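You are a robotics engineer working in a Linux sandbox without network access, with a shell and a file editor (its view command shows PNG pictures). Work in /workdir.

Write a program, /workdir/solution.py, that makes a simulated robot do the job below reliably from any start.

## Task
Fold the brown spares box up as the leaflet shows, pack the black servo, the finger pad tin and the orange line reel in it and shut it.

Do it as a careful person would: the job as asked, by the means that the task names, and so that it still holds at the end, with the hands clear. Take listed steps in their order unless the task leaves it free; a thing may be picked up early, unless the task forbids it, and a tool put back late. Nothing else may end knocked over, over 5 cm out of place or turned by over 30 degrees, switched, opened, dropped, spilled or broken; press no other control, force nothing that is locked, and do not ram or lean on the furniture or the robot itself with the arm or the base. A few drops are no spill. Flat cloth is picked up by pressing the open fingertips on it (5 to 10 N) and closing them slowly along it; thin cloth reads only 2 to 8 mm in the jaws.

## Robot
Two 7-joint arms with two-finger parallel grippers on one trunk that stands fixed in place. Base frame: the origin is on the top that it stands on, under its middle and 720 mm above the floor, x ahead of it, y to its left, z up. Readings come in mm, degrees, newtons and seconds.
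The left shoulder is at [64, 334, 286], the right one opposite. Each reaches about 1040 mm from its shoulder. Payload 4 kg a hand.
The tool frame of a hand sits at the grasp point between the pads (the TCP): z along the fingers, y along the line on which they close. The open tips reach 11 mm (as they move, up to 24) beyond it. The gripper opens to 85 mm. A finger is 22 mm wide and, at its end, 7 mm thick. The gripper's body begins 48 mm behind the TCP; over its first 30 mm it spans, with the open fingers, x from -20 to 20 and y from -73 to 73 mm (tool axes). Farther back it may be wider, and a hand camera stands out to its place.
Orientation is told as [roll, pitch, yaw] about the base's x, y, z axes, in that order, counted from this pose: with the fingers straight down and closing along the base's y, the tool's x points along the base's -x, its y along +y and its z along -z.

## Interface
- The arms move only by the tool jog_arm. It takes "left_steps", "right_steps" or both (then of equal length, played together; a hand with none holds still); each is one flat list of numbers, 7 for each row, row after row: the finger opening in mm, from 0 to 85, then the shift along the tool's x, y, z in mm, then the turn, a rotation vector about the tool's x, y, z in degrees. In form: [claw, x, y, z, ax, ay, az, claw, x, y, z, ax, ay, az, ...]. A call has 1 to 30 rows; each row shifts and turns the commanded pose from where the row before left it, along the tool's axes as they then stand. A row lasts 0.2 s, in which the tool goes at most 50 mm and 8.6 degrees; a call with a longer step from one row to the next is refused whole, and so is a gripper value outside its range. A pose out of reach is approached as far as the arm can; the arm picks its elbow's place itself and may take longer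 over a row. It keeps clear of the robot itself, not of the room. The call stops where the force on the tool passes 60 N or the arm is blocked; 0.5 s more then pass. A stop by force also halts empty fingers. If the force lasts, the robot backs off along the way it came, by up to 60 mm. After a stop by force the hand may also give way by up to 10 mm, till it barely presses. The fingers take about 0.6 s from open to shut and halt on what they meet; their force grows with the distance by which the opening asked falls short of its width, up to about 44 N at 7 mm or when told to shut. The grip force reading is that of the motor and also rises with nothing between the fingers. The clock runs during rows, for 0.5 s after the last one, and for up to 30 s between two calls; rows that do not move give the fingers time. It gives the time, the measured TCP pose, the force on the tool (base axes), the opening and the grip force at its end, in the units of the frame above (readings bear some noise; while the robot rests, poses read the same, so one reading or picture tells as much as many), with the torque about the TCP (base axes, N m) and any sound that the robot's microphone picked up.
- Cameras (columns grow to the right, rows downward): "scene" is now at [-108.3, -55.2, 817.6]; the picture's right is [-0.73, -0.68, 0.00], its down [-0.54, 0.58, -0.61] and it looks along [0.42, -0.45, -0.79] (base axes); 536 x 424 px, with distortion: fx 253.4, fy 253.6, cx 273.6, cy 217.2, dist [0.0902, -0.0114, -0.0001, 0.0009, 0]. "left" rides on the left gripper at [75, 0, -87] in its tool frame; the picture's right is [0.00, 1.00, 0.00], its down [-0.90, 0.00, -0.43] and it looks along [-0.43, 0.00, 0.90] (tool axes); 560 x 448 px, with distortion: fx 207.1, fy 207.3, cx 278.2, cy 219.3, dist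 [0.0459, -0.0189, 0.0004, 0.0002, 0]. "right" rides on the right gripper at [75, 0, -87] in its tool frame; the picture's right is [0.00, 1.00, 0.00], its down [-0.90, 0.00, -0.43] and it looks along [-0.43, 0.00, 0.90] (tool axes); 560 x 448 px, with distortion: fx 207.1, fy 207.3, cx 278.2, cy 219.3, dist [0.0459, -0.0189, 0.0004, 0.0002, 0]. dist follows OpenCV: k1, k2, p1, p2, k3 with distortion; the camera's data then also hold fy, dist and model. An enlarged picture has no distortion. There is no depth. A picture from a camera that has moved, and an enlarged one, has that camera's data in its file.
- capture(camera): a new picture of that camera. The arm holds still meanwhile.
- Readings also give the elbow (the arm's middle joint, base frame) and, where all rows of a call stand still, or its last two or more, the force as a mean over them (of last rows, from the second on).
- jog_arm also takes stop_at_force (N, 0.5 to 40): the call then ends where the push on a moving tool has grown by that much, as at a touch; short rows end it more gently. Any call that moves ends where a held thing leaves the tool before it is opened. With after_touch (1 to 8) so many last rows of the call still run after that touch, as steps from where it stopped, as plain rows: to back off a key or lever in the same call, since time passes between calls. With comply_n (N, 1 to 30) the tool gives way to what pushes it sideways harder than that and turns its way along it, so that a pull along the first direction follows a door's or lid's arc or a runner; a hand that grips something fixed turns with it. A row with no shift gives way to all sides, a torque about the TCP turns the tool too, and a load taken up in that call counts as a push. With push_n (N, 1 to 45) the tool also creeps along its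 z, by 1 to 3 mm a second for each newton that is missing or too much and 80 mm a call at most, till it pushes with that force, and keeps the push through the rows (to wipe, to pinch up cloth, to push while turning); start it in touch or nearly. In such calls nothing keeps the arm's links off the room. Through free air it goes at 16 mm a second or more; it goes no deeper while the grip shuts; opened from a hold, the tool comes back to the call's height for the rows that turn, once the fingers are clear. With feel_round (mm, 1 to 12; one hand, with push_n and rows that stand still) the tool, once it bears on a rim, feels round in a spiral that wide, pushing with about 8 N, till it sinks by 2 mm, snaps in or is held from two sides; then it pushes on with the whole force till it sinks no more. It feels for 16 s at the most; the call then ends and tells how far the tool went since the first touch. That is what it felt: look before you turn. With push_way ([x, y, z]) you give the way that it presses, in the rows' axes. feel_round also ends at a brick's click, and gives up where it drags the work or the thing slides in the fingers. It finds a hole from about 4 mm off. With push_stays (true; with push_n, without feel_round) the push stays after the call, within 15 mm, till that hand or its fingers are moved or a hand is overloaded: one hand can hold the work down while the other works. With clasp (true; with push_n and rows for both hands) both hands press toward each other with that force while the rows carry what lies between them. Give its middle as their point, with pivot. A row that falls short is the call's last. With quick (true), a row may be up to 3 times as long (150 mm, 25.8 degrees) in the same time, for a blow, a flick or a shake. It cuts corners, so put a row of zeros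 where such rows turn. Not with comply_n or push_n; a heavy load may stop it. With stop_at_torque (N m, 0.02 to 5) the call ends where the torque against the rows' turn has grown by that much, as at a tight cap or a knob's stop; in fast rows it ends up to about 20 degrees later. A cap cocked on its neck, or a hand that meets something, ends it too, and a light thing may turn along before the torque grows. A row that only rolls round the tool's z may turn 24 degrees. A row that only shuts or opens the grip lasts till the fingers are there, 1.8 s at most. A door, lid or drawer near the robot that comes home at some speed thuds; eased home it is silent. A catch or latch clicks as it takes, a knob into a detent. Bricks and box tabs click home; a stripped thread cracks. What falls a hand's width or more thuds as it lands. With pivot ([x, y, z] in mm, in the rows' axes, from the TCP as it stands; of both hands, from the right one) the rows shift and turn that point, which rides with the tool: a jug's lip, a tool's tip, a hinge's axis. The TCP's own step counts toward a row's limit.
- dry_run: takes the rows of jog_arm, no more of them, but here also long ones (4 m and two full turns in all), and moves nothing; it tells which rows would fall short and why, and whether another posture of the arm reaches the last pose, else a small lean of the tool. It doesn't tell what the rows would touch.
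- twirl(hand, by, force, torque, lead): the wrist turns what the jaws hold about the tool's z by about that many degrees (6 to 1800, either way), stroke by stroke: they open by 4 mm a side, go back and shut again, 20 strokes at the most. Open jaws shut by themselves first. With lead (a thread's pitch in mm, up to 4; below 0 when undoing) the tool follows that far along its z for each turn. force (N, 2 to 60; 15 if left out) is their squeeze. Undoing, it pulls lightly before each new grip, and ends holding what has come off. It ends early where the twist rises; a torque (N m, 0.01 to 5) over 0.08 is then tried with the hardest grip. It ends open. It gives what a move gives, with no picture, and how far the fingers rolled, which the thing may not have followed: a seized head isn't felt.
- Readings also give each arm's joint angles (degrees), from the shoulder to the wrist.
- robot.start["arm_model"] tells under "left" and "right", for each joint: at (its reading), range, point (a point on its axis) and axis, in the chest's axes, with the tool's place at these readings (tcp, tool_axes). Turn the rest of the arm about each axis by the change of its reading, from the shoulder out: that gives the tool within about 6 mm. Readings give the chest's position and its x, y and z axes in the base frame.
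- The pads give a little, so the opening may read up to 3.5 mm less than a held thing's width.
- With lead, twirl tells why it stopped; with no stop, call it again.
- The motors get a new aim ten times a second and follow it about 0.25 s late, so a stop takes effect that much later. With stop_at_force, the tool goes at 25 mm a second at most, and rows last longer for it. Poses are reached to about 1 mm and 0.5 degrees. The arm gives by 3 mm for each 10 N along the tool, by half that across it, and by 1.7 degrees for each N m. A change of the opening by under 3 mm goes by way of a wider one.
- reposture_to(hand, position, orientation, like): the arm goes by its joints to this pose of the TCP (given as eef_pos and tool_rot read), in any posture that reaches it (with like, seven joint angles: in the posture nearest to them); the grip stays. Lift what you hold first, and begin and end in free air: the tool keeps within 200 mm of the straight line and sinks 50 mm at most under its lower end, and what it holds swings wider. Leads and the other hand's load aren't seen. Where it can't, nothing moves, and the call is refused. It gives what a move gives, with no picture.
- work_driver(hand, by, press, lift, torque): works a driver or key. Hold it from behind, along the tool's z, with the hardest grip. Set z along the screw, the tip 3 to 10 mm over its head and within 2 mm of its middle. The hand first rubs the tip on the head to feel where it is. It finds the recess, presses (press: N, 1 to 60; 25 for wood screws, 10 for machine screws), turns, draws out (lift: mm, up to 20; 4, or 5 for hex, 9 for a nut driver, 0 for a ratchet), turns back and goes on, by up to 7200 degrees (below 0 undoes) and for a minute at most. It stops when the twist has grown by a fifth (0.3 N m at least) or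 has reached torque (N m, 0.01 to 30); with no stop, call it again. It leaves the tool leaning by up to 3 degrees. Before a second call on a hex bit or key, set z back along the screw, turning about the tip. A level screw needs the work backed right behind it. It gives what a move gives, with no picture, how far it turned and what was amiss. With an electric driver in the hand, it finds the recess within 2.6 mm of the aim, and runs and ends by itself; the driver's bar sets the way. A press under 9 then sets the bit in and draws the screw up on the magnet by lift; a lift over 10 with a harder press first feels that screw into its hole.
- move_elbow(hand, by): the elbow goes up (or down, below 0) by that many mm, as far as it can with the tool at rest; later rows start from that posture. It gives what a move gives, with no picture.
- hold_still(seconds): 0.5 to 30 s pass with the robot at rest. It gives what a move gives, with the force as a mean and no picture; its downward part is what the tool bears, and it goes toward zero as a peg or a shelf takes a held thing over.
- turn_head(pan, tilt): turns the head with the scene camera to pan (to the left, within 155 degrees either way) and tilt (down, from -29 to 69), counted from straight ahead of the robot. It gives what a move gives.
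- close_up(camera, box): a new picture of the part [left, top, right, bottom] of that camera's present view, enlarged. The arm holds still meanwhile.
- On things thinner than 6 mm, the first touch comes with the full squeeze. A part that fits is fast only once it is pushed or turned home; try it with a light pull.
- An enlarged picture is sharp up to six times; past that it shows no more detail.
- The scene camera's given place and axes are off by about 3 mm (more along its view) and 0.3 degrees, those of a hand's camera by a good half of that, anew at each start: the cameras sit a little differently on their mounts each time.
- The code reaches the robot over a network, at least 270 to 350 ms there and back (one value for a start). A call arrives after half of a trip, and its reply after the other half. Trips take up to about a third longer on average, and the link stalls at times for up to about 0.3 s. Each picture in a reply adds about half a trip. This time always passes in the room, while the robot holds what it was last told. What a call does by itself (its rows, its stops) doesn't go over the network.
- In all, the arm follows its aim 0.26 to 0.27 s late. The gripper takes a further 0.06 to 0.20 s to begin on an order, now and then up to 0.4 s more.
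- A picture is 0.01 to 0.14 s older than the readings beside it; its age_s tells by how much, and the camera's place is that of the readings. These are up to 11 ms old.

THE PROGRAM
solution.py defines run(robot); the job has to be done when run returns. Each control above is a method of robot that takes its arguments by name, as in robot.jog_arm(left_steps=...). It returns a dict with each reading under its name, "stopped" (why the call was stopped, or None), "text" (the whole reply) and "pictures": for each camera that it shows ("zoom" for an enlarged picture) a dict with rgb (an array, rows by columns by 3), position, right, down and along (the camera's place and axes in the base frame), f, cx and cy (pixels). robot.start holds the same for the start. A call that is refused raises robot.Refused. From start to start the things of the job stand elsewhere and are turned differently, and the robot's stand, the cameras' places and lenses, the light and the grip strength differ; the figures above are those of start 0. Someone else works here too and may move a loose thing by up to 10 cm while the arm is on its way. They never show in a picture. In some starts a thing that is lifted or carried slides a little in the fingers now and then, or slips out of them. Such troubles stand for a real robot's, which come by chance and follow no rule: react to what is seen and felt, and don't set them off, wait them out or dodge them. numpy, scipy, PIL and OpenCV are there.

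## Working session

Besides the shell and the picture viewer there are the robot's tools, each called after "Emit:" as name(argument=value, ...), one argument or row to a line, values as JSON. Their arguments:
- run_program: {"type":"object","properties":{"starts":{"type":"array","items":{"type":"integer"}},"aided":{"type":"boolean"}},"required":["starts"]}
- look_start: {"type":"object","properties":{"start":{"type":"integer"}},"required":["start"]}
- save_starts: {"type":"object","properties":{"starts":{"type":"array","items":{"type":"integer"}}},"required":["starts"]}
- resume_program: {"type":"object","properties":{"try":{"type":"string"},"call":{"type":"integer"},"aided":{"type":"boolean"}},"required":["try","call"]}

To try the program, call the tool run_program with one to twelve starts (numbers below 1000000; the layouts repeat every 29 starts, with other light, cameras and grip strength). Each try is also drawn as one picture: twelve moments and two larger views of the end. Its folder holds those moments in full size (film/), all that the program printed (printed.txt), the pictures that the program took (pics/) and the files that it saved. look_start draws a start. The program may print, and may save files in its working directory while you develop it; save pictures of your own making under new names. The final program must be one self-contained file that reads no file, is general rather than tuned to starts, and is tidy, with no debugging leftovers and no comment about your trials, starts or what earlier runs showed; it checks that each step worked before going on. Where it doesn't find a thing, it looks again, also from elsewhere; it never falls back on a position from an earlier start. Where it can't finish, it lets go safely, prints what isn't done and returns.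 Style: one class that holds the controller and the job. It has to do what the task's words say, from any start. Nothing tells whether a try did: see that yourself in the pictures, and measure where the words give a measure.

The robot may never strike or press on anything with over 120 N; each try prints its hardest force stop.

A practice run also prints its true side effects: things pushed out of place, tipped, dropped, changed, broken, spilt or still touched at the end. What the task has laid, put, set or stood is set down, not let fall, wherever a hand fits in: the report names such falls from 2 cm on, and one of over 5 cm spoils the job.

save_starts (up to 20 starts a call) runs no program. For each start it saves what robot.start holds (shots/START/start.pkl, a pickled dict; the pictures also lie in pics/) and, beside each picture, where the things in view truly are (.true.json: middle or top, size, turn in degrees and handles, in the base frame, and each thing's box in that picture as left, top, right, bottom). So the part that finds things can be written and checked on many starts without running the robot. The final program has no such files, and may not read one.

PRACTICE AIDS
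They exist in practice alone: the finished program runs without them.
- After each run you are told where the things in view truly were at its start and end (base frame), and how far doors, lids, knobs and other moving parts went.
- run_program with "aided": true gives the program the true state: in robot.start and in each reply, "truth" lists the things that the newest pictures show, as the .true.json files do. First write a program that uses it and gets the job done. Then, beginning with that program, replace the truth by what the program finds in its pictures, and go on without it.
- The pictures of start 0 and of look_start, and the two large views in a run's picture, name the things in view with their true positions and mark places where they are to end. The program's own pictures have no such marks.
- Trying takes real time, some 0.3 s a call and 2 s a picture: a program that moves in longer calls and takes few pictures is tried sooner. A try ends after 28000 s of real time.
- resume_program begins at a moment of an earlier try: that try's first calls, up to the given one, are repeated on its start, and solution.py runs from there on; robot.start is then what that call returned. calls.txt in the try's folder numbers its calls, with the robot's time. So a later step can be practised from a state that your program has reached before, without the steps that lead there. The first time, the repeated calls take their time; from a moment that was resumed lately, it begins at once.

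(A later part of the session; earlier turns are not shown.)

```bash
cd /workdir && cat src/a_head.py src/b_init.py src/c_plan.py
```

```text
"""Folds the spares box, packs the servo, the tin and the reel in it and shuts it.

Lengths are in mm, angles in degrees, forces in N. The box frame has its origin in the
middle of the box floor, x to the right, y toward the lid and z up.
"""
import itertools
from collections import namedtuple

import cv2
import numpy as np
from scipy.spatial.transform import Rotation

X, Y, Z = np.eye(3)
DOWN = np.diag([-1.0, 1.0, -1.0])
HANDS = ("left", "right")
OTHER = {"left": "right", "right": "left"}

# Arm and hand. Balls are x, y, z, radius in the tool frame; the first four are the fingers.
UPPER_ARM, FOREARM, WRIST_TO_TCP = 421.0, 314.0, 309.5
TIP = np.array([11.0, 6.3, 24.2])
HAND_BALLS = np.array([
    (0, 3, 12, 13), (0, -3, 12, 13), (0, 3, -8, 15), (0, -3, -8, 15),
    (0, 20, -28, 20), (0, -20, -28, 20), (0, 42, -58, 24), (0, -42, -58, 24),
    (0, 0, -62, 26), (0, 0, -105, 43), (77, 0, -95, 24), (-40, 0, -95, 25), (0, 0, -155, 45),
    (50, 0, -152, 31), (0, 0, -205, 46), (0, 0, -258, 47), (0, 0, -310, 50)], float)
BALL_SPREAD = np.array([.5, -.5, .5, -.5, .45, -.45, .12, -.12] + [0] * 9)
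LEAFLET = (210.0, 96.5, 265.0)

# The things to pack: name -> (width in the jaws, radius that it takes up, height).
ITEMS = {"black servo": (41.0, 34.0, 20.0), "finger pad tin": (49.0, 25.0, 19.0), "orange line reel": (50.0, 25.0, 19.0)}

# Newtons for each mm that a hand gives way, downward and sideways.
STIFF_DOWN, STIFF_SIDE = 2.4, 1.65

# The blank: panel -> (parent, a point of its crease, direction away from the parent, outline).
CARD = 3.0
PANELS = {
    "floor": (None, (0, 0), (0, 1), [(-91.5, -96.5), (91.5, -96.5), (91.5, 96.5), (-91.5, 96.5)]),
    "front wall": ("floor", (0, -96.5), (0, -1), [(-93, -96.5), (-93, -145.7), (93, -145.7), (93, -96.5)]),
    "wall top": ("front wall", (0, -145.7), (0, -1), [(-91, -145.7), (-88.5, -152.3), (88.5, -152.3), (91, -145.7)]),
    "inner wall": ("wall top", (0, -152.3), (0, -1), [(-88.5, -152.3), (-86, -199.2), (86, -199.2), (88.5, -152.3)]),
    "back wall": ("floor", (0, 96.5), (0, 1), [(-91.5, 96.5), (91.5, 96.5), (91.5, 145.9), (-91.5, 145.9)]),
    "lid": ("back wall", (0, 145.9), (0, 1), [(-88, 145.9), (88, 145.9), (88, 329), (-88, 329)]),
    "lid flap": ("lid", (0, 329), (0, 1), [(-83, 329), (83, 329), (72, 371), (-72, 371)]),
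}
for _name, _s in (("right", 1), ("left", -1)):
    for _panel, _parent, _point, _out, _outline in (
            ("side", "floor", (91.5, 0), (1, 0), [(91.5, -93.3), (140.7, -93.3), (140.7, 93.3), (91.5, 93.3)]),
            ("front ear", _name + " side", (116.5, -93.3), (0, -1),
             [(94.5, -93.3), (94.5, -153), (128, -153), (138.5, -133), (138.5, -93.3)]),
            ("back ear", _name + " side", (116.5, 93.3), (0, 1),
             [(94.5, 93.3), (138.5, 93.3), (138.5, 130), (128, 149.5), (94.5, 149.5)]),
            ("lid wing", "lid", (87.5, 250), (1, 0),
             [(87.5, 152), (103, 156), (117, 167), (126, 182), (129, 197), (129, 307), (87.5, 323)])):
        PANELS[f"{_name} {_panel}"] = (_parent, (_s * _point[0], _point[1]), (_s * _out[0], _out[1]),
                                       [(_s * x, y) for x, y in _outline][::_s])


# Where a hand is told to be, how wide, and the longest shift in a row on the way there.
Aim = namedtuple("Aim", "p R width step", defaults=(0.0, 45.0))


def vec(*parts):
    return np.array(parts, float)


def unit(v):
    return v / np.maximum(np.linalg.norm(v, axis=-1, keepdims=True), 1e-9)


def turn(axis, angle):
    """Rotation matrices about an axis; axis and angle may be stacks."""
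    return Rotation.from_rotvec(unit(np.asarray(axis, float)) * np.radians(angle)[..., None]).as_matrix()


def dot(a, b):
    return (a * b).sum(-1)


def apply(R, v):
    return (R @ v[..., None])[..., 0]


def wrap(angle):
    return (angle + 180) % 360 - 180


class Stuck(Exception):
    """A step could not be done."""


class BoxJob:
    """Controls both arms and does the job."""

    def __init__(self, robot):
        self.robot = robot
        self.reply = start = robot.start
        self.chest, self.arm_model = np.array(start["chest position"]), start["arm_model"]
        self.shoulder = {hand: self.chest + vec(*self.arm_model[hand]["point"][0][:2], 0) for hand in HANDS}
        head = np.array(start["pictures"]["scene"]["position"])
        self.posts = [(s * (1, 1, 0), s, 52) for s in self.shoulder.values()]
        self.posts += [(vec(0, 0, 0), vec(0, 0, 90), 50), (vec(-10, 0, 110), vec(35, 0, 110), 40),
                       (vec(0, 0, 110), head, 25)]
        self.radii = np.r_[HAND_BALLS[:, 3], [47] * 3, [52] * 4]
        self.table = self.leaflet = self.place = None
        self.angles, self.items = {}, {}
        self.aim = {hand: Aim(*self.pose(hand), min(start[hand + "_gripper_width"], 85.0)) for hand in HANDS}
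    # ------------------------------------------------------------------ room and clearance

    def arm_shape(self, hand, p, R, width=0.0):
        """Balls that fill the arm at these tool poses, and how far it is inside its joint ranges."""
        shoulder, tool = self.shoulder[hand], R[..., 2]
        wrist = p - WRIST_TO_TCP * tool
        span = wrist - shoulder
        length = np.linalg.norm(span, axis=-1)
        ahead = unit(span * (1, 1, 0))
        bend = np.clip((UPPER_ARM ** 2 + length ** 2 - FOREARM ** 2) / (2 * UPPER_ARM * length), -1, 1)
        tilt = np.pi / 2 - np.arcsin(span[..., 2] / length) - np.arccos(bend)
        elbow = shoulder + UPPER_ARM * (np.sin(tilt)[..., None] * ahead + np.cos(tilt)[..., None] * Z)
        fore = unit(wrist - elbow)
        hinge = unit(np.cross(fore, tool))
        swing = np.degrees(np.arccos(np.clip(dot(hinge, np.cross(Z, ahead)), -1, 1)))
        pitch = np.degrees(np.arccos(np.clip(dot(fore, tool), -1, 1)))
        roll = np.degrees(np.arccos(np.clip(-dot(hinge, R[..., 1]), -1, 1)))
        ease = np.minimum.reduce([length - 258, 712 - length, 2 * (112 - pitch), 2 * (pitch - 6), 95 - swing,
                                  162 - roll, 3 * (np.degrees(tilt) + 2)])
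        share = vec(.25, .5, .75, 1)[:, None]
        balls = np.concatenate([self.hand_balls(p, R, width),
                                wrist[..., None, :] + share * (elbow - wrist)[..., None, :],
                                elbow[..., None, :] + share[:3] * (shoulder - elbow)[..., None, :]], -2)
        return balls, ease

    def leaflet_gap(self, points):
        """Distance of points from the A-shaped leaflet."""
        half, foot, top = LEAFLET
        local = (points - self.leaflet[0]) @ self.leaflet[1]
        y, z = np.abs(local[..., 1]), local[..., 2]
        slope = np.hypot(foot, top)
        across = (y * top + (z - top) * foot) / slope
        beyond = np.maximum(((z - top) * top - y * foot) / slope, 0)
        side = np.where(beyond > 0, np.hypot(across, beyond), across)
        end = np.abs(local[..., 0]) - half
        return np.where((side > 0) & (end > 0), np.hypot(side, end), np.maximum(side, end))

    def trunk_gap(self, points):
        """Distance of points from the camera mast and the feet of both arms."""
        gaps = []
        for a, b, radius in self.posts:
            t = np.clip(dot(points - a, b - a) / dot(b - a, b - a), 0, 1)
            gaps.append(np.linalg.norm(points - a - t[..., None] * (b - a), axis=-1) - radius)
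        return np.minimum.reduce(gaps)

    def table_gaps(self, points):
        """Distances of points inside the table's edges; the last edge is the open one at the robot."""
        return self.table[:, 2] - points[..., :2] @ self.table[:, :2].T

    def room_gap(self, hand, balls):
        """Least distance of an arm from the leaflet, the walls, the table top and the trunk."""
        n = len(HAND_BALLS)
        gap = self.leaflet_gap(balls) - self.radii - 8
        gap[..., :n + 4] = np.minimum(gap[..., :n + 4], self.trunk_gap(balls[..., :n + 4, :]) - self.radii[:n + 4])
        gap[..., 4:] = np.minimum(gap[..., 4:], balls[..., 4:, 2] - self.radii[4:])
        keep = self.radii + np.clip(balls[..., 2] - 400, 0, 80)
        keep = np.minimum(keep[..., None], self.table_gaps(self.shoulder[hand])[:3] - 40)
        return np.minimum(gap, (self.table_gaps(balls)[..., :3] - keep).min(-1)).min(-1)

    def ball_gap(self, a, b):
        """Least distance between two sets of arm balls."""
        n = a.shape[-2]
        square = dot(a, a)[..., :, None] + dot(b, b)[..., None, :] - 2 * a @ np.swapaxes(b, -1, -2)
        return (np.sqrt(np.maximum(square, 0)) - self.radii[:n, None] - self.radii[:n]).min((-1, -2))

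    @staticmethod
    def panel_frames(angles):
        """For each panel, the turn and shift that take it from the flat blank to its folded place."""
        frames = {"floor": (np.eye(3), np.zeros(3))}
        for name, (parent, point, out, _) in PANELS.items():
            if parent:
                R0, t0 = frames[parent]
                R, pivot = turn(np.cross((*out, 0), Z), angles.get(name, 0.0)), vec(*point, CARD / 2)
                frames[name] = R0 @ R, t0 + R0 @ (pivot - R @ pivot)
        return frames

    def card_gap(self, balls, angles, skip=()):
        """Least distance of arm balls, given in the box frame, from the panels that stand up."""
        gap = np.full(balls.shape[:-2], 999.0)
        for name, (R, t) in self.panel_frames(angles).items():
            if name not in skip and np.abs(R - np.eye(3)).max() > .05:
                outline = np.array(PANELS[name][3])
                low, high = vec(*outline.min(0), 0), vec(*outline.max(0), CARD)
                local = (balls - t) @ R
                away = np.linalg.norm(local - np.clip(local, low, high), axis=-1)
                gap = np.minimum(gap, (away - self.radii[:balls.shape[-2]]).min(-1))
        return gap

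    @staticmethod
    def hand_balls(p, R, width=0.0):
        local = HAND_BALLS[:, :3] + np.multiply.outer(width, np.outer(BALL_SPREAD, Y))
        return p[..., None, :] + local @ np.swapaxes(R, -1, -2)

    # ------------------------------------------------------------------ ways to hold and to push

    @staticmethod
    def tool_turn(heading, lean):
        """Tool axes with the camera toward heading and the wrist leant along the vector lean, by its length."""
        lean = np.asarray(lean, float)
        tilt = np.radians(np.stack([-lean[..., 1], lean[..., 0], 0 * lean[..., 0]], -1))
        return Rotation.from_rotvec(tilt).as_matrix() @ turn(Z, np.asarray(heading) + 180.0) @ DOWN

    @staticmethod
    def tip_offset(R, out=None):
        """From the spot that the shut fingertips touch to the TCP: on a floor, or on an edge that faces out."""
        corners = R @ (TIP * [(1, 1, 1), (1, -1, 1), (-1, 1, 1), (-1, -1, 1)]).T
        offset = -R[..., 2] * TIP[2]
        offset[..., 2] = -corners[..., 2, :].min(-1)
        if out is not None:
            offset = offset - out * (dot(offset, out) + (out @ corners).min(-1))[..., None]
        return offset

    def holds(self, spots, angles, count=260, most=30):
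        """A fixed random choice of ways to press on these spots of the card."""
        rng = np.random.default_rng(1)
        n = count * 4
        spot = np.array(spots, float)[rng.integers(len(spots), size=n)]
        way, size = rng.uniform(0, 2 * np.pi, n), most * np.sqrt(rng.uniform(0, 1, n))
        R = self.tool_turn(rng.integers(8, size=n) * 45.0, size[:, None] * np.stack([np.cos(way), np.sin(way)], 1))
        p = spot + self.tip_offset(R)
        free = np.flatnonzero(self.card_gap(self.hand_balls(p, R), angles) > 5)[:count]
        return dict(spot=spot[free], p=p[free], R=R[free], cost=(size[free] / 12) ** 2)

    def pair_up(self, push, hold, angles, skip, line=None):
        """A step: its pushes, its holds, and how well each push goes with each hold."""
        if push["R"].ndim == 3:
            push["R"] = np.repeat(push["R"][:, None], push["p"].shape[1], 1)
        pushing = self.hand_balls(push["p"], push["R"], push.get("width", 0))
        holding = self.hand_balls(hold["p"], hold["R"])
        gap = np.array([self.ball_gap(balls[:, None], holding).min(0) for balls in pushing])
        gap = np.minimum(gap, 10 + 3 * self.card_gap(pushing, angles, skip).min(1)[:, None])
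        cost = push["cost"][:, None] + hold["cost"]
        if line is not None:
            off = np.abs(dot(push["spot"][:, None] - hold["spot"], line))
            gap, cost = np.where(off <= 25, gap, -99), cost + (off / 15) ** 2
        return dict(push=push, hold=hold, gap=gap, cost=cost)

    def flap_step(self, name, angles):
        """Ways to lift a long flap by its edge and to fold it right over."""
        parent, point, out, outline = PANELS[name]
        point, out = vec(*point, 0), vec(*out, 0)
        along = np.cross(Z, out)
        depth = (np.array(outline) @ out[:2]).max() - point @ out
        stations = np.linspace(-1, 1, 5) * (36 if "wing" in name else 60 if "side" in name else 45)
        station, flip, lean = np.array(list(itertools.product(stations, (0, 180), (-24, -12, 0, 12, 24)))).T
        R = self.tool_turn(np.degrees(np.arctan2(out[1], out[0])) + flip, lean[:, None] * along[:2] + out[:2])
        spot = point + station[:, None] * along
        keys = np.array([(depth + 12) * out + Z, (depth + 12) * out + 60 * Z, -(depth - 9) * out + 8 * Z, -(depth - 12) * out + 75 * Z])
        push = dict(spot=spot, R=R, p=(spot + self.tip_offset(R, out))[:, None] + keys,
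                    cost=(lean / 12) ** 2 + (station / 60) ** 2)
        spots = [point + s * along - d * out + CARD * Z for s in stations for d in (120, 140, 155, 164)]
        return dict(self.pair_up(push, self.holds(spots, angles), angles, [name], along), depth=depth)

    def ear_step(self, name, angles):
        """Ways to sweep an ear round its crease.

        The flat of the fingers turns with the ear and leans back, so that the tips push it low down;
        pushed higher, it would tip the side in and dig into the card under it.
        """
        side, end = np.sign(PANELS[name][1])
        flip, (back, aside) = np.repeat((0, 180), 9), np.array(2 * [
            (4, 0), (6, -8), (6, 8), (13, 0), (11, -16), (11, 16), (22, -10), (22, 10), (16, 25)]).T
        behind, beside = unit(vec(side, .58 * end)), unit(vec(-.58 * side, end))
        ear = np.linspace(-58, 160, 15)
        headings = flip[:, None] + side * end * np.clip(ear, 5, 55)
        leans = np.repeat(np.outer(back, behind) + np.outer(aside, beside), len(ear), 0)
        R = self.tool_turn(headings.ravel(), leans).reshape(*headings.shape, 3, 3)
        ear = np.radians(ear)[:, None]
        along = np.cos(ear) * end * Y - np.sin(ear) * side * X
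        ahead = -np.cos(ear) * side * X - np.sin(ear) * end * Y
        rise = 42 * R[..., 2] / R[..., 2, 2, None] * (1, 1, 0)
        flat, edge = np.abs(dot(R[..., 0], ahead)), np.abs(dot(R[..., 1], ahead))
        lead = TIP[0] * flat + np.maximum(TIP[1] * edge, 19 * edge + dot(rise, ahead)) + CARD / 2
        radius = 42 - dot(rise, along) * np.clip(ear[:, 0] - 1, 0, 1)
        path = vec(side * 91.5, end * 93.3, 5.5) + radius[..., None] * along - lead[..., None] * ahead + self.tip_offset(R)
        keys = [0, 0, 7, 14, 8]
        push = dict(R=R[:, keys], p=path[:, keys] + np.outer((62, 0, 0, 0, 62), Z), path=path, turns=R,
                    cost=(back / 14) ** 2 + (aside / 10) ** 2)
        spots = [(x, y, CARD) for x in (-45, 0, 45) for y in (-70, -35, 0, 35, 70)]
        return self.pair_up(push, self.holds(spots, angles), angles, [name, PANELS[name][0]])

    def front_step(self, angles):
        """Ways to lift the front strip, roll it over the ears, turn the hand and pinch it home."""
        station, flip, twist, lean = np.array(list(itertools.product(
            (-15, 0, 15), (-90, 90), (-90, 90), (-14, -7, 0, 7, 14)))).T
        headings = flip[:, None] + twist[:, None] * (0, 0, 0, .5, 1, 1)
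        leans = np.repeat(lean, 6)[:, None] * X[:2] - Y[:2]
        R = self.tool_turn(headings.ravel(), leans).reshape(-1, 6, 3, 3)
        spot = station[:, None] * X
        keys = vec((0, -222, 1), (0, -222, 60), (0, -72, 56), (0, -72, 56), (0, -72, 56), (0, -90, 15))
        push = dict(spot=spot, R=R, p=spot[:, None] + self.tip_offset(R) + keys, cost=(lean / 7) ** 2,
                    width=vec(0, 0, 0, 0, 50, 50))
        spots = [(x, y, CARD) for x in (-30, -15, 0, 15, 30) for y in (45, 60, 75)]
        return self.pair_up(push, self.holds(spots, angles), angles, ["front wall", "wall top", "inner wall"], X)

    def rate_step(self, step, place, enough=-99.0):
        """The best way to do a step with the box at this place: score, pushing hand, push and hold."""
        origin, axes = place
        push, hold = step["push"], step["hold"]
        best = (-99.0, None, None, None)
        for hand in HANDS:
            pushing, ease = self.arm_shape(hand, origin + push["p"] @ axes.T, axes @ push["R"], push.get("width", 0))
            can_push = ease.min(1)
            i = np.flatnonzero(can_push > enough)
            can_push = np.minimum(can_push[i], self.room_gap(hand, pushing[i]).min(1)) if len(i) else i
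            if not len(i) or can_push.max() <= enough:
                continue
            holding, ease = self.arm_shape(OTHER[hand], origin + hold["p"] @ axes.T, axes @ hold["R"])
            j = np.flatnonzero(ease > enough)
            if not len(j):
                continue
            can_hold = np.minimum(ease[j], self.room_gap(OTHER[hand], holding[j]))
            gap = np.minimum(np.minimum(can_push[:, None], can_hold), step["gap"][np.ix_(i, j)])
            cost = step["cost"][np.ix_(i, j)]
            score = np.minimum(gap, 35) - cost
            a, b = np.unravel_index(np.argsort(-score, axis=None)[:24], score.shape)
            apart = self.ball_gap(pushing[i[a]], holding[j[b]][:, None]).min(1) - 10
            score = np.minimum(np.minimum(gap[a, b], apart), 35) - cost[a, b]
            k = np.argmax(score)
            if score[k] > best[0]:
                best = (score[k], hand, i[a[k]], j[b[k]])
        return best
```

```bash
cd /workdir && cat src/d_see.py src/e_move.py src/f_carry.py
```

```text
    # ------------------------------------------------------------------ seeing

    @staticmethod
    def project(picture, points):
        """Pixel columns and rows of base frame points, and whether they are in the picture."""
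        local = (points - picture["position"]) @ np.array([picture["right"], picture["down"], picture["along"]]).T
        depth = np.maximum(local[..., 2], 1.0)
        x, y = local[..., 0] / depth, local[..., 1] / depth
        r2 = x * x + y * y
        k1, k2, p1, p2, k3 = picture.get("dist", (0,) * 5)
        gain = 1 + r2 * (k1 + r2 * (k2 + r2 * k3))
        u = (x * gain + 2 * p1 * x * y + p2 * (r2 + 2 * x * x)) * picture["f"] + picture["cx"]
        v = (y * gain + p1 * (r2 + 2 * y * y) + 2 * p2 * x * y) * picture.get("fy", picture["f"]) + picture["cy"]
        rows, columns = picture["rgb"].shape[:2]
        return u, v, (local[..., 2] > 1) & (r2 < 3) & (u > 1) & (v > 1) & (u < columns - 2) & (v < rows - 2)

    @staticmethod
    def colours(picture):
        """Masks of the kinds of colour, judged against the green of the table."""
        if "masks" not in picture:
            rgb = cv2.GaussianBlur(picture["rgb"].astype(np.float32), (0, 0), .7) + 4
            a, b = np.log(rgb[..., 1] / rgb[..., 0]), np.log(rgb[..., 1] / rgb[..., 2])
            green = (a > .18) & (a < .55) & (b > .1) & (rgb[..., 1] > 45)
            a0, b0, g0 = [np.median(c[green]) for c in (a, b, rgb[..., 1])] if green.sum() > 2000 else (.33, .25, 100)
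            a, b, light = a - a0, b - b0, rgb.max(-1) / g0
            table = (np.abs(a) < .15) & (np.abs(b) < .15) & (light > .3)
            picture["masks"] = dict(
                table=table, a=a, b=b, light=light,
                card=(a < -.42) & (a > -.7) & (b > .03) & (b < .36) & (light > .3),
                white=(np.abs(a + .34) < .1) & (b < -.07) & (b > -.35) & (light > .9),
                orange=(a < -.8) & (b > .3), purple=(a < -.5) & (b < -.5))
        return picture["masks"]

    def sample(self, picture, image, points):
        """Values of an image of this picture at base frame points; zero outside it."""
        u, v, inside = self.project(picture, points)
        rows, columns = image.shape
        return image[np.clip(v + .5, 0, rows - 1).astype(int), np.clip(u + .5, 0, columns - 1).astype(int)] * inside

    def find_table(self, pictures):
        """The table top as four edges (outward normal, offset), the one at the robot last."""
        axis = np.arange(-1200, 1400, 8.0)
        grid = np.stack(np.broadcast_arrays(axis[:, None], axis, 0.0), -1)
        top = np.zeros(grid.shape[:2], bool)
        for picture in pictures:
            top |= self.sample(picture, self.colours(picture)["table"], grid)
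        top = cv2.morphologyEx(top.astype(np.uint8), cv2.MORPH_OPEN, np.ones((5, 5), np.uint8))
        count, labels, stats, _ = cv2.connectedComponentsWithStats(top)
        points = grid[np.isin(labels, [i for i in range(1, count) if stats[i, 4] > 400])][:, :2]
        if len(points) < 2000:
            raise Stuck("the table top was not seen")
        angles = np.radians(np.arange(0, 90, .5))[:, None] + np.arange(4) * np.pi / 2
        normals = np.stack([np.cos(angles), np.sin(angles)], -1)
        offsets = np.percentile(normals @ points[::3].T, 99.7, axis=-1) + 4
        best = np.argmin((offsets[:, 0] + offsets[:, 2]) * (offsets[:, 1] + offsets[:, 3]))
        edges = np.c_[normals[best], offsets[best]]
        self.table = edges[np.argsort(-edges[:, 2])]


    # ------------------------------------------------------------------ moving

    def call(self, name, **arguments):
        self.reply = getattr(self.robot, name)(**arguments)
        return self.reply

    def pose(self, hand):
        turned = Rotation.from_euler("xyz", self.reply[hand + "_tool_rot"], degrees=True).as_matrix()
        return vec(*self.reply[hand + "_eef_pos"]), turned @ DOWN

    def force(self, hand):
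        return vec(*self.reply[hand + "_wrist_force"])

    def settle(self, *hands):
        """After a move that was cut short, takes the measured poses as the aims."""
        for hand in hands:
            self.aim[hand] = Aim(*self.pose(hand), self.aim[hand].width)

    def chain(self, hand, angles):
        """The TCP, the tool's axes, the joints' places and the Jacobian at these joint angles."""
        model = self.arm_model[hand]
        R, shift, points, axes = np.eye(3), self.chest, [], []
        for angle, at, point, axis in zip(angles, model["at"], np.array(model["point"]), np.array(model["axis"])):
            points.append(R @ point + shift)
            axes.append(R @ unit(axis))
            R = R @ turn(axis, angle - at)
            shift = points[-1] - R @ point
        p = R @ model["tcp"] + shift
        return p, R @ np.transpose(model["tool_axes"]), np.array(points), np.r_[np.cross(axes, p - points).T, np.transpose(axes)]

    def give(self, hand):
        """The matrix that tells how far a hand yields, where it now is, to a force on it."""
        _, R, _, J = self.chain(hand, self.reply[hand + "_joint angles"])
        return 1e-6 * J[:3] @ J[:3].T + .16 * np.eye(3) + .12 * np.outer(R[:, 2], R[:, 2])

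    def shifted(self, hand, shift, step=45):
        aim = self.aim[hand]
        return aim._replace(p=aim.p + shift, step=step)

    def rows(self, hand, way):
        """The rows that lead a hand through these aims, each with the aim that it reaches."""
        p, R = self.aim[hand][:2]
        rows = []
        for aim in way:
            twist = Rotation.from_matrix(R.T @ aim.R).as_rotvec()
            n = int(np.ceil(max(1, np.linalg.norm(aim.p - p) / aim.step, np.degrees(np.linalg.norm(twist)) / 8.4)))
            shift, part = (aim.p - p) / n, Rotation.from_rotvec(twist / n).as_matrix()
            for _ in range(n):
                row = [aim.width, *(shift @ R), *np.degrees(twist / n)]
                p, R = p + shift, R @ part
                rows.append((row, Aim(p, R, aim.width)))
        return rows

    def move(self, ways, **options):
        """Leads the hands through their lists of aims, together; tells whether they got through."""
        rows = {hand: self.rows(hand, way) for hand, way in ways.items()}
        count = max(map(len, rows.values()))
        for part in rows.values():
            last = part[-1][1]
            part += [([last.width] + [0] * 6, last)] * (count - len(part))
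        for first in range(0, count, 30):
            parts = {hand: part[first:first + 30] for hand, part in rows.items()}
            self.call("jog_arm", **options,
                      **{hand + "_steps": [float(x) for row, _ in part for x in row] for hand, part in parts.items()})
            self.aim.update({hand: part[-1][1] for hand, part in parts.items()})
            if self.reply["stopped"] or any(self.lag(hand) > 8 + np.linalg.norm(self.force(hand)) for hand in rows):
                self.settle(*(HANDS if self.reply["stopped"] else rows))
                return False
        return True

    def must_move(self, ways):
        if not self.move(ways):
            raise Stuck(f"a move ended early ({self.reply['stopped'] or 'out of reach'})")

    def lag(self, hand):
        return np.linalg.norm(self.pose(hand)[0] - self.aim[hand].p)

    def polar(self, hand, aim):
        """A pose as bearing, distance and height of the wrist from the shoulder, heading and lean."""
        span = aim.p - WRIST_TO_TCP * aim.R[:, 2] - self.shoulder[hand]
        bearing = np.degrees(np.arctan2(span[1], span[0]))
        local = turn(Z, -bearing) @ aim.R
        lean = -unit(local[:2, 2]) * np.degrees(np.arccos(np.clip(-local[2, 2], -1, 1)))
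        rolled = self.tool_turn(0.0, lean).T @ local
        return vec(bearing, np.hypot(*span[:2]), span[2], -np.degrees(np.arctan2(rolled[1, 0], rolled[0, 0])), *lean)

    def from_polar(self, hand, q):
        flat = q.reshape(-1, 6)
        about = turn(Z, flat[:, 0])
        R = about @ self.tool_turn(flat[:, 3], flat[:, 4:])
        p = self.shoulder[hand] + about[..., 0] * flat[:, 1:2] + flat[:, 2:3] * Z + WRIST_TO_TCP * R[..., 2]
        return p.reshape(*q.shape[:-1], 3), R.reshape(*q.shape[:-1], 3, 3)

    def air_gap(self, hand, p, R, width, *others):
        """Least clearance of an arm in free air, from everything, with the other arm at these aims."""
        balls, ease = self.arm_shape(hand, p, R, width)
        gap = np.minimum.reduce([ease + 10, self.room_gap(hand, balls), balls[..., :4, 2].min(-1) - 40])
        if self.angles:
            gap = np.minimum(gap, self.card_gap((balls[..., :14, :] - self.place[0]) @ self.place[1], self.angles))
        for other in others:
            gap = np.minimum(gap, self.ball_gap(balls, self.arm_shape(OTHER[hand], *other[:3])[0]) - 8)
        return gap

    def arms_apart(self, hand, aim, other):
        return self.ball_gap(self.arm_shape(hand, *aim[:3])[0], self.arm_shape(OTHER[hand], *other[:3])[0])

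    def route(self, hand, start, goal, other):
        """Aims that lead a hand through free air to its goal, or None."""
        a, b = self.polar(hand, start), self.polar(hand, goal)
        width = max(start.width, goal.width)
        ends = [self.air_gap(hand, *aim[:2], width, other) for aim in (start, goal)]
        if ends[1] < -12 or self.arms_apart(hand, goal, other) < 2:
            return None
        t = np.linspace(0, 1, 25)
        rise = 5 * (np.abs(b - a) / (6, 45, 45, 8, 8, 8)).max()
        need = np.minimum.reduce([ends[0] - 3 + rise * t, ends[1] - 3 + rise * (1 - t), 0 * t + 22])
        bumps = np.stack([np.interp(t, (0, .25, .75, 1), weights) for weights in ((0, 1, 0, 0), (0, 0, 1, 0))], 1)
        line, rng = a + t[:, None] * (b - a), np.random.default_rng(2)
        bend, best = np.zeros((1, 2, 6)), None
        for spread in (1, .6, .3, 0):
            q = line + bumps @ bend
            lack = np.maximum(need - self.air_gap(hand, *self.from_polar(hand, q), width, other), 0).max(1)
            cost = lack + (np.abs(np.diff(q, axis=1)) / (6, 45, 45, 8, 8, 8)).max(2).sum(1) / 3
            k = np.argmin(cost)
            best = (lack[k], q[k], bend[k])
            if lack[k] < 1:
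                break
            noise = rng.normal(size=(120, 1, 6)) + .6 * rng.normal(size=(120, 2, 6))
            noise[0] = 0
            bend = bend[k] + spread * noise * (14, 60, 60, 25, 10, 10) * rng.uniform(.3, 1, (120, 1, 1))
        if best[0] > 14:
            return None
        q = best[1]
        effort = np.r_[0, np.cumsum(1e-6 + self.efforts(*self.from_polar(hand, q)))]
        marks = np.linspace(0, effort[-1], int(effort[-1]) + 2)[1:]
        p, R = self.from_polar(hand, np.stack([np.interp(marks, effort, column) for column in q.T], 1))
        return [Aim(*pose, goal.width, 49) for pose in zip(p, R)]

    @staticmethod
    def efforts(p, R):
        """How many rows the stretches between these poses take."""
        angles = np.degrees(Rotation.from_matrix(np.swapaxes(R[:-1], 1, 2) @ R[1:]).magnitude())
        return np.maximum(np.linalg.norm(np.diff(p, axis=0), axis=1) / 44, angles / 7.8)

    def aside(self, hand, *others):
        """A pose out of the way for a hand, on its own side, with the other arm at these aims."""
        q = np.array(list(itertools.product(np.arange(-96, 97, 12), (320, 400, 480), (170, 260, 330),
                                            (-70, 0, 70), [0], [0])), float)
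        p, R = self.from_polar(hand, q)
        gap = self.air_gap(hand, p, R, self.aim[hand].width, *others)
        far = (np.abs(q - self.polar(hand, self.aim[hand])) / (6, 45, 45, 8, 8, 8)).max(1)
        apart = np.min([np.linalg.norm((p - other.p)[:, :2], axis=1) for other in others], 0)
        across = np.maximum(250 - p[:, 1] * np.sign(self.shoulder[hand][1]), 0)
        k = np.argmin(far / 2 + across / 12 - np.minimum(gap, 40) - np.minimum(apart, 350) / 12)
        return Aim(p[k], R[k], self.aim[hand].width)

    def plans(self, goals):
        """Orders of single moves that may bring the hands to their goals, the shortest first."""
        for order in itertools.permutations(goals):
            if len(order) == 2 or self.arms_apart(order[0], goals[order[0]], self.aim[OTHER[order[0]]]) > 70:
                yield [(hand, goals[hand]) for hand in order]
        for order in itertools.permutations(goals):
            hand, other = order[0], OTHER[order[0]]
            yield [(other, self.aside(other, self.aim[hand], goals[hand]))] + [(h, goals[h]) for h in order]
        for order in itertools.permutations(goals):
            hand, other = order[0], OTHER[order[0]]
            away = self.aside(other, goals[hand])
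            yield [(hand, self.aside(hand, self.aim[other], away)), (other, away)] + [(h, goals[h]) for h in order]

    def bring(self, goals):
        """Brings one hand or both through free air to these aims; a hand that is in the way goes aside."""
        for plan in self.plans(goals):
            aims, legs = dict(self.aim), []
            for hand, goal in plan:
                way = self.route(hand, aims[hand], goal, aims[OTHER[hand]])
                if way is None:
                    break
                aims[hand] = goal
                legs.append({hand: way})
            else:
                for leg in legs:
                    self.must_move(leg)
                    self.raise_elbows()
                return
        raise Stuck("no free way for the arms")

    def raise_elbows(self):
        """Puts an elbow that has drifted sideways back on top, where the clearances count on it."""
        for hand in HANDS:
            off = self.arm_shape(hand, *self.pose(hand))[0][len(HAND_BALLS) + 3] - self.reply[hand + "_elbow"]
            if np.linalg.norm(off) > 90:
                self.call("move_elbow", hand=hand, by=float(off[2] + 30))

    # ------------------------------------------------------------------ carrying the things

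    def grip_poses(self, name, centres, headings, leans):
        """Tool poses that hold a thing which stands at these places, and their clearances by hand."""
        R = turn(Z, headings + 180.0) @ turn(Y, leans) @ DOWN
        tilt = np.radians(np.abs(leans))
        p = centres + (4 + 9 * np.cos(tilt) + 11 * np.sin(tilt))[:, None] * Z - 12 * R[..., 2]
        width = ITEMS[name][0] + 16
        balls = self.hand_balls(p, R, width)
        near = np.full(len(p), 99.0)
        if self.angles:
            near = self.card_gap((balls - self.place[0]) @ self.place[1], self.angles)
        for other, (centre, _) in self.items.items():
            if other != name:
                away = np.linalg.norm((balls[:, :2] - centre)[..., :2], axis=-1).min(1)
                near = np.minimum(near, away - ITEMS[other][1] - 13)
        gaps = {}
        for hand in HANDS:
            shape, ease = self.arm_shape(hand, p[:, None] + np.outer((0, 75), Z), R[:, None], width)
            gaps[hand] = np.minimum(np.minimum(ease, self.room_gap(hand, shape)).min(1), 2 * near)
        return p, R, gaps

    def plan_carry(self, name, spots, costs):
        """The best hand and poses to take a thing and set it on one of these spots."""
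        centre, yaw = self.items[name]
        headings = yaw + np.arange(0, 360, 180 if "servo" in name else 20)
        spot, heading = np.array(list(itertools.product(range(len(spots)), np.arange(0, 360, 30)))).T
        best = (-9.0, None)
        for lean in (0, 15, -15, 30, -30):
            if best[0] > 20 - (lean / 10) ** 2:
                break
            p, R, take = self.grip_poses(name, centre, headings, lean + 0.0 * headings)
            q, Q, leave = self.grip_poses(name, spots[spot], heading, lean + 0.0 * heading)
            for hand in HANDS:
                i = np.argmax(np.minimum(take[hand], 60))
                scores = np.minimum(np.minimum(leave[hand], take[hand][i]), 30) - (lean / 10) ** 2
                j = np.argmax(scores - costs[spot])
                if scores[j] - costs[spot[j]] > best[0]:
                    turned = yaw + heading[j] - headings[i]
                    best = (scores[j] - costs[spot[j]], (hand, p[i], R[i], q[j], Q[j], (spots[spot[j]], turned)))
        if best[1] is None:
            raise Stuck(f"no way to carry the {name}")
        return best[1]

    def carry(self, name, spots, costs):
        hand, p, R, q, Q, end = self.plan_carry(name, spots, costs)
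        width = ITEMS[name][0]
        self.bring({hand: Aim(p + 75 * Z, R, 80)})
        self.must_move({hand: [Aim(p, R, 80, 25), Aim(p, R, width - 8), Aim(p, R, width - 8), Aim(p + 75 * Z, R, width - 8, 25)]})
        self.bring({hand: Aim(q + 75 * Z, Q, width - 8)})
        self.must_move({hand: [Aim(q + 8 * Z, Q, width - 8, 25), Aim(q, Q, width - 8, 4), Aim(q, Q, width + 14), Aim(q, Q, width + 14), Aim(q + 75 * Z, Q, width + 14, 25)]})
        self.items[name] = end
```

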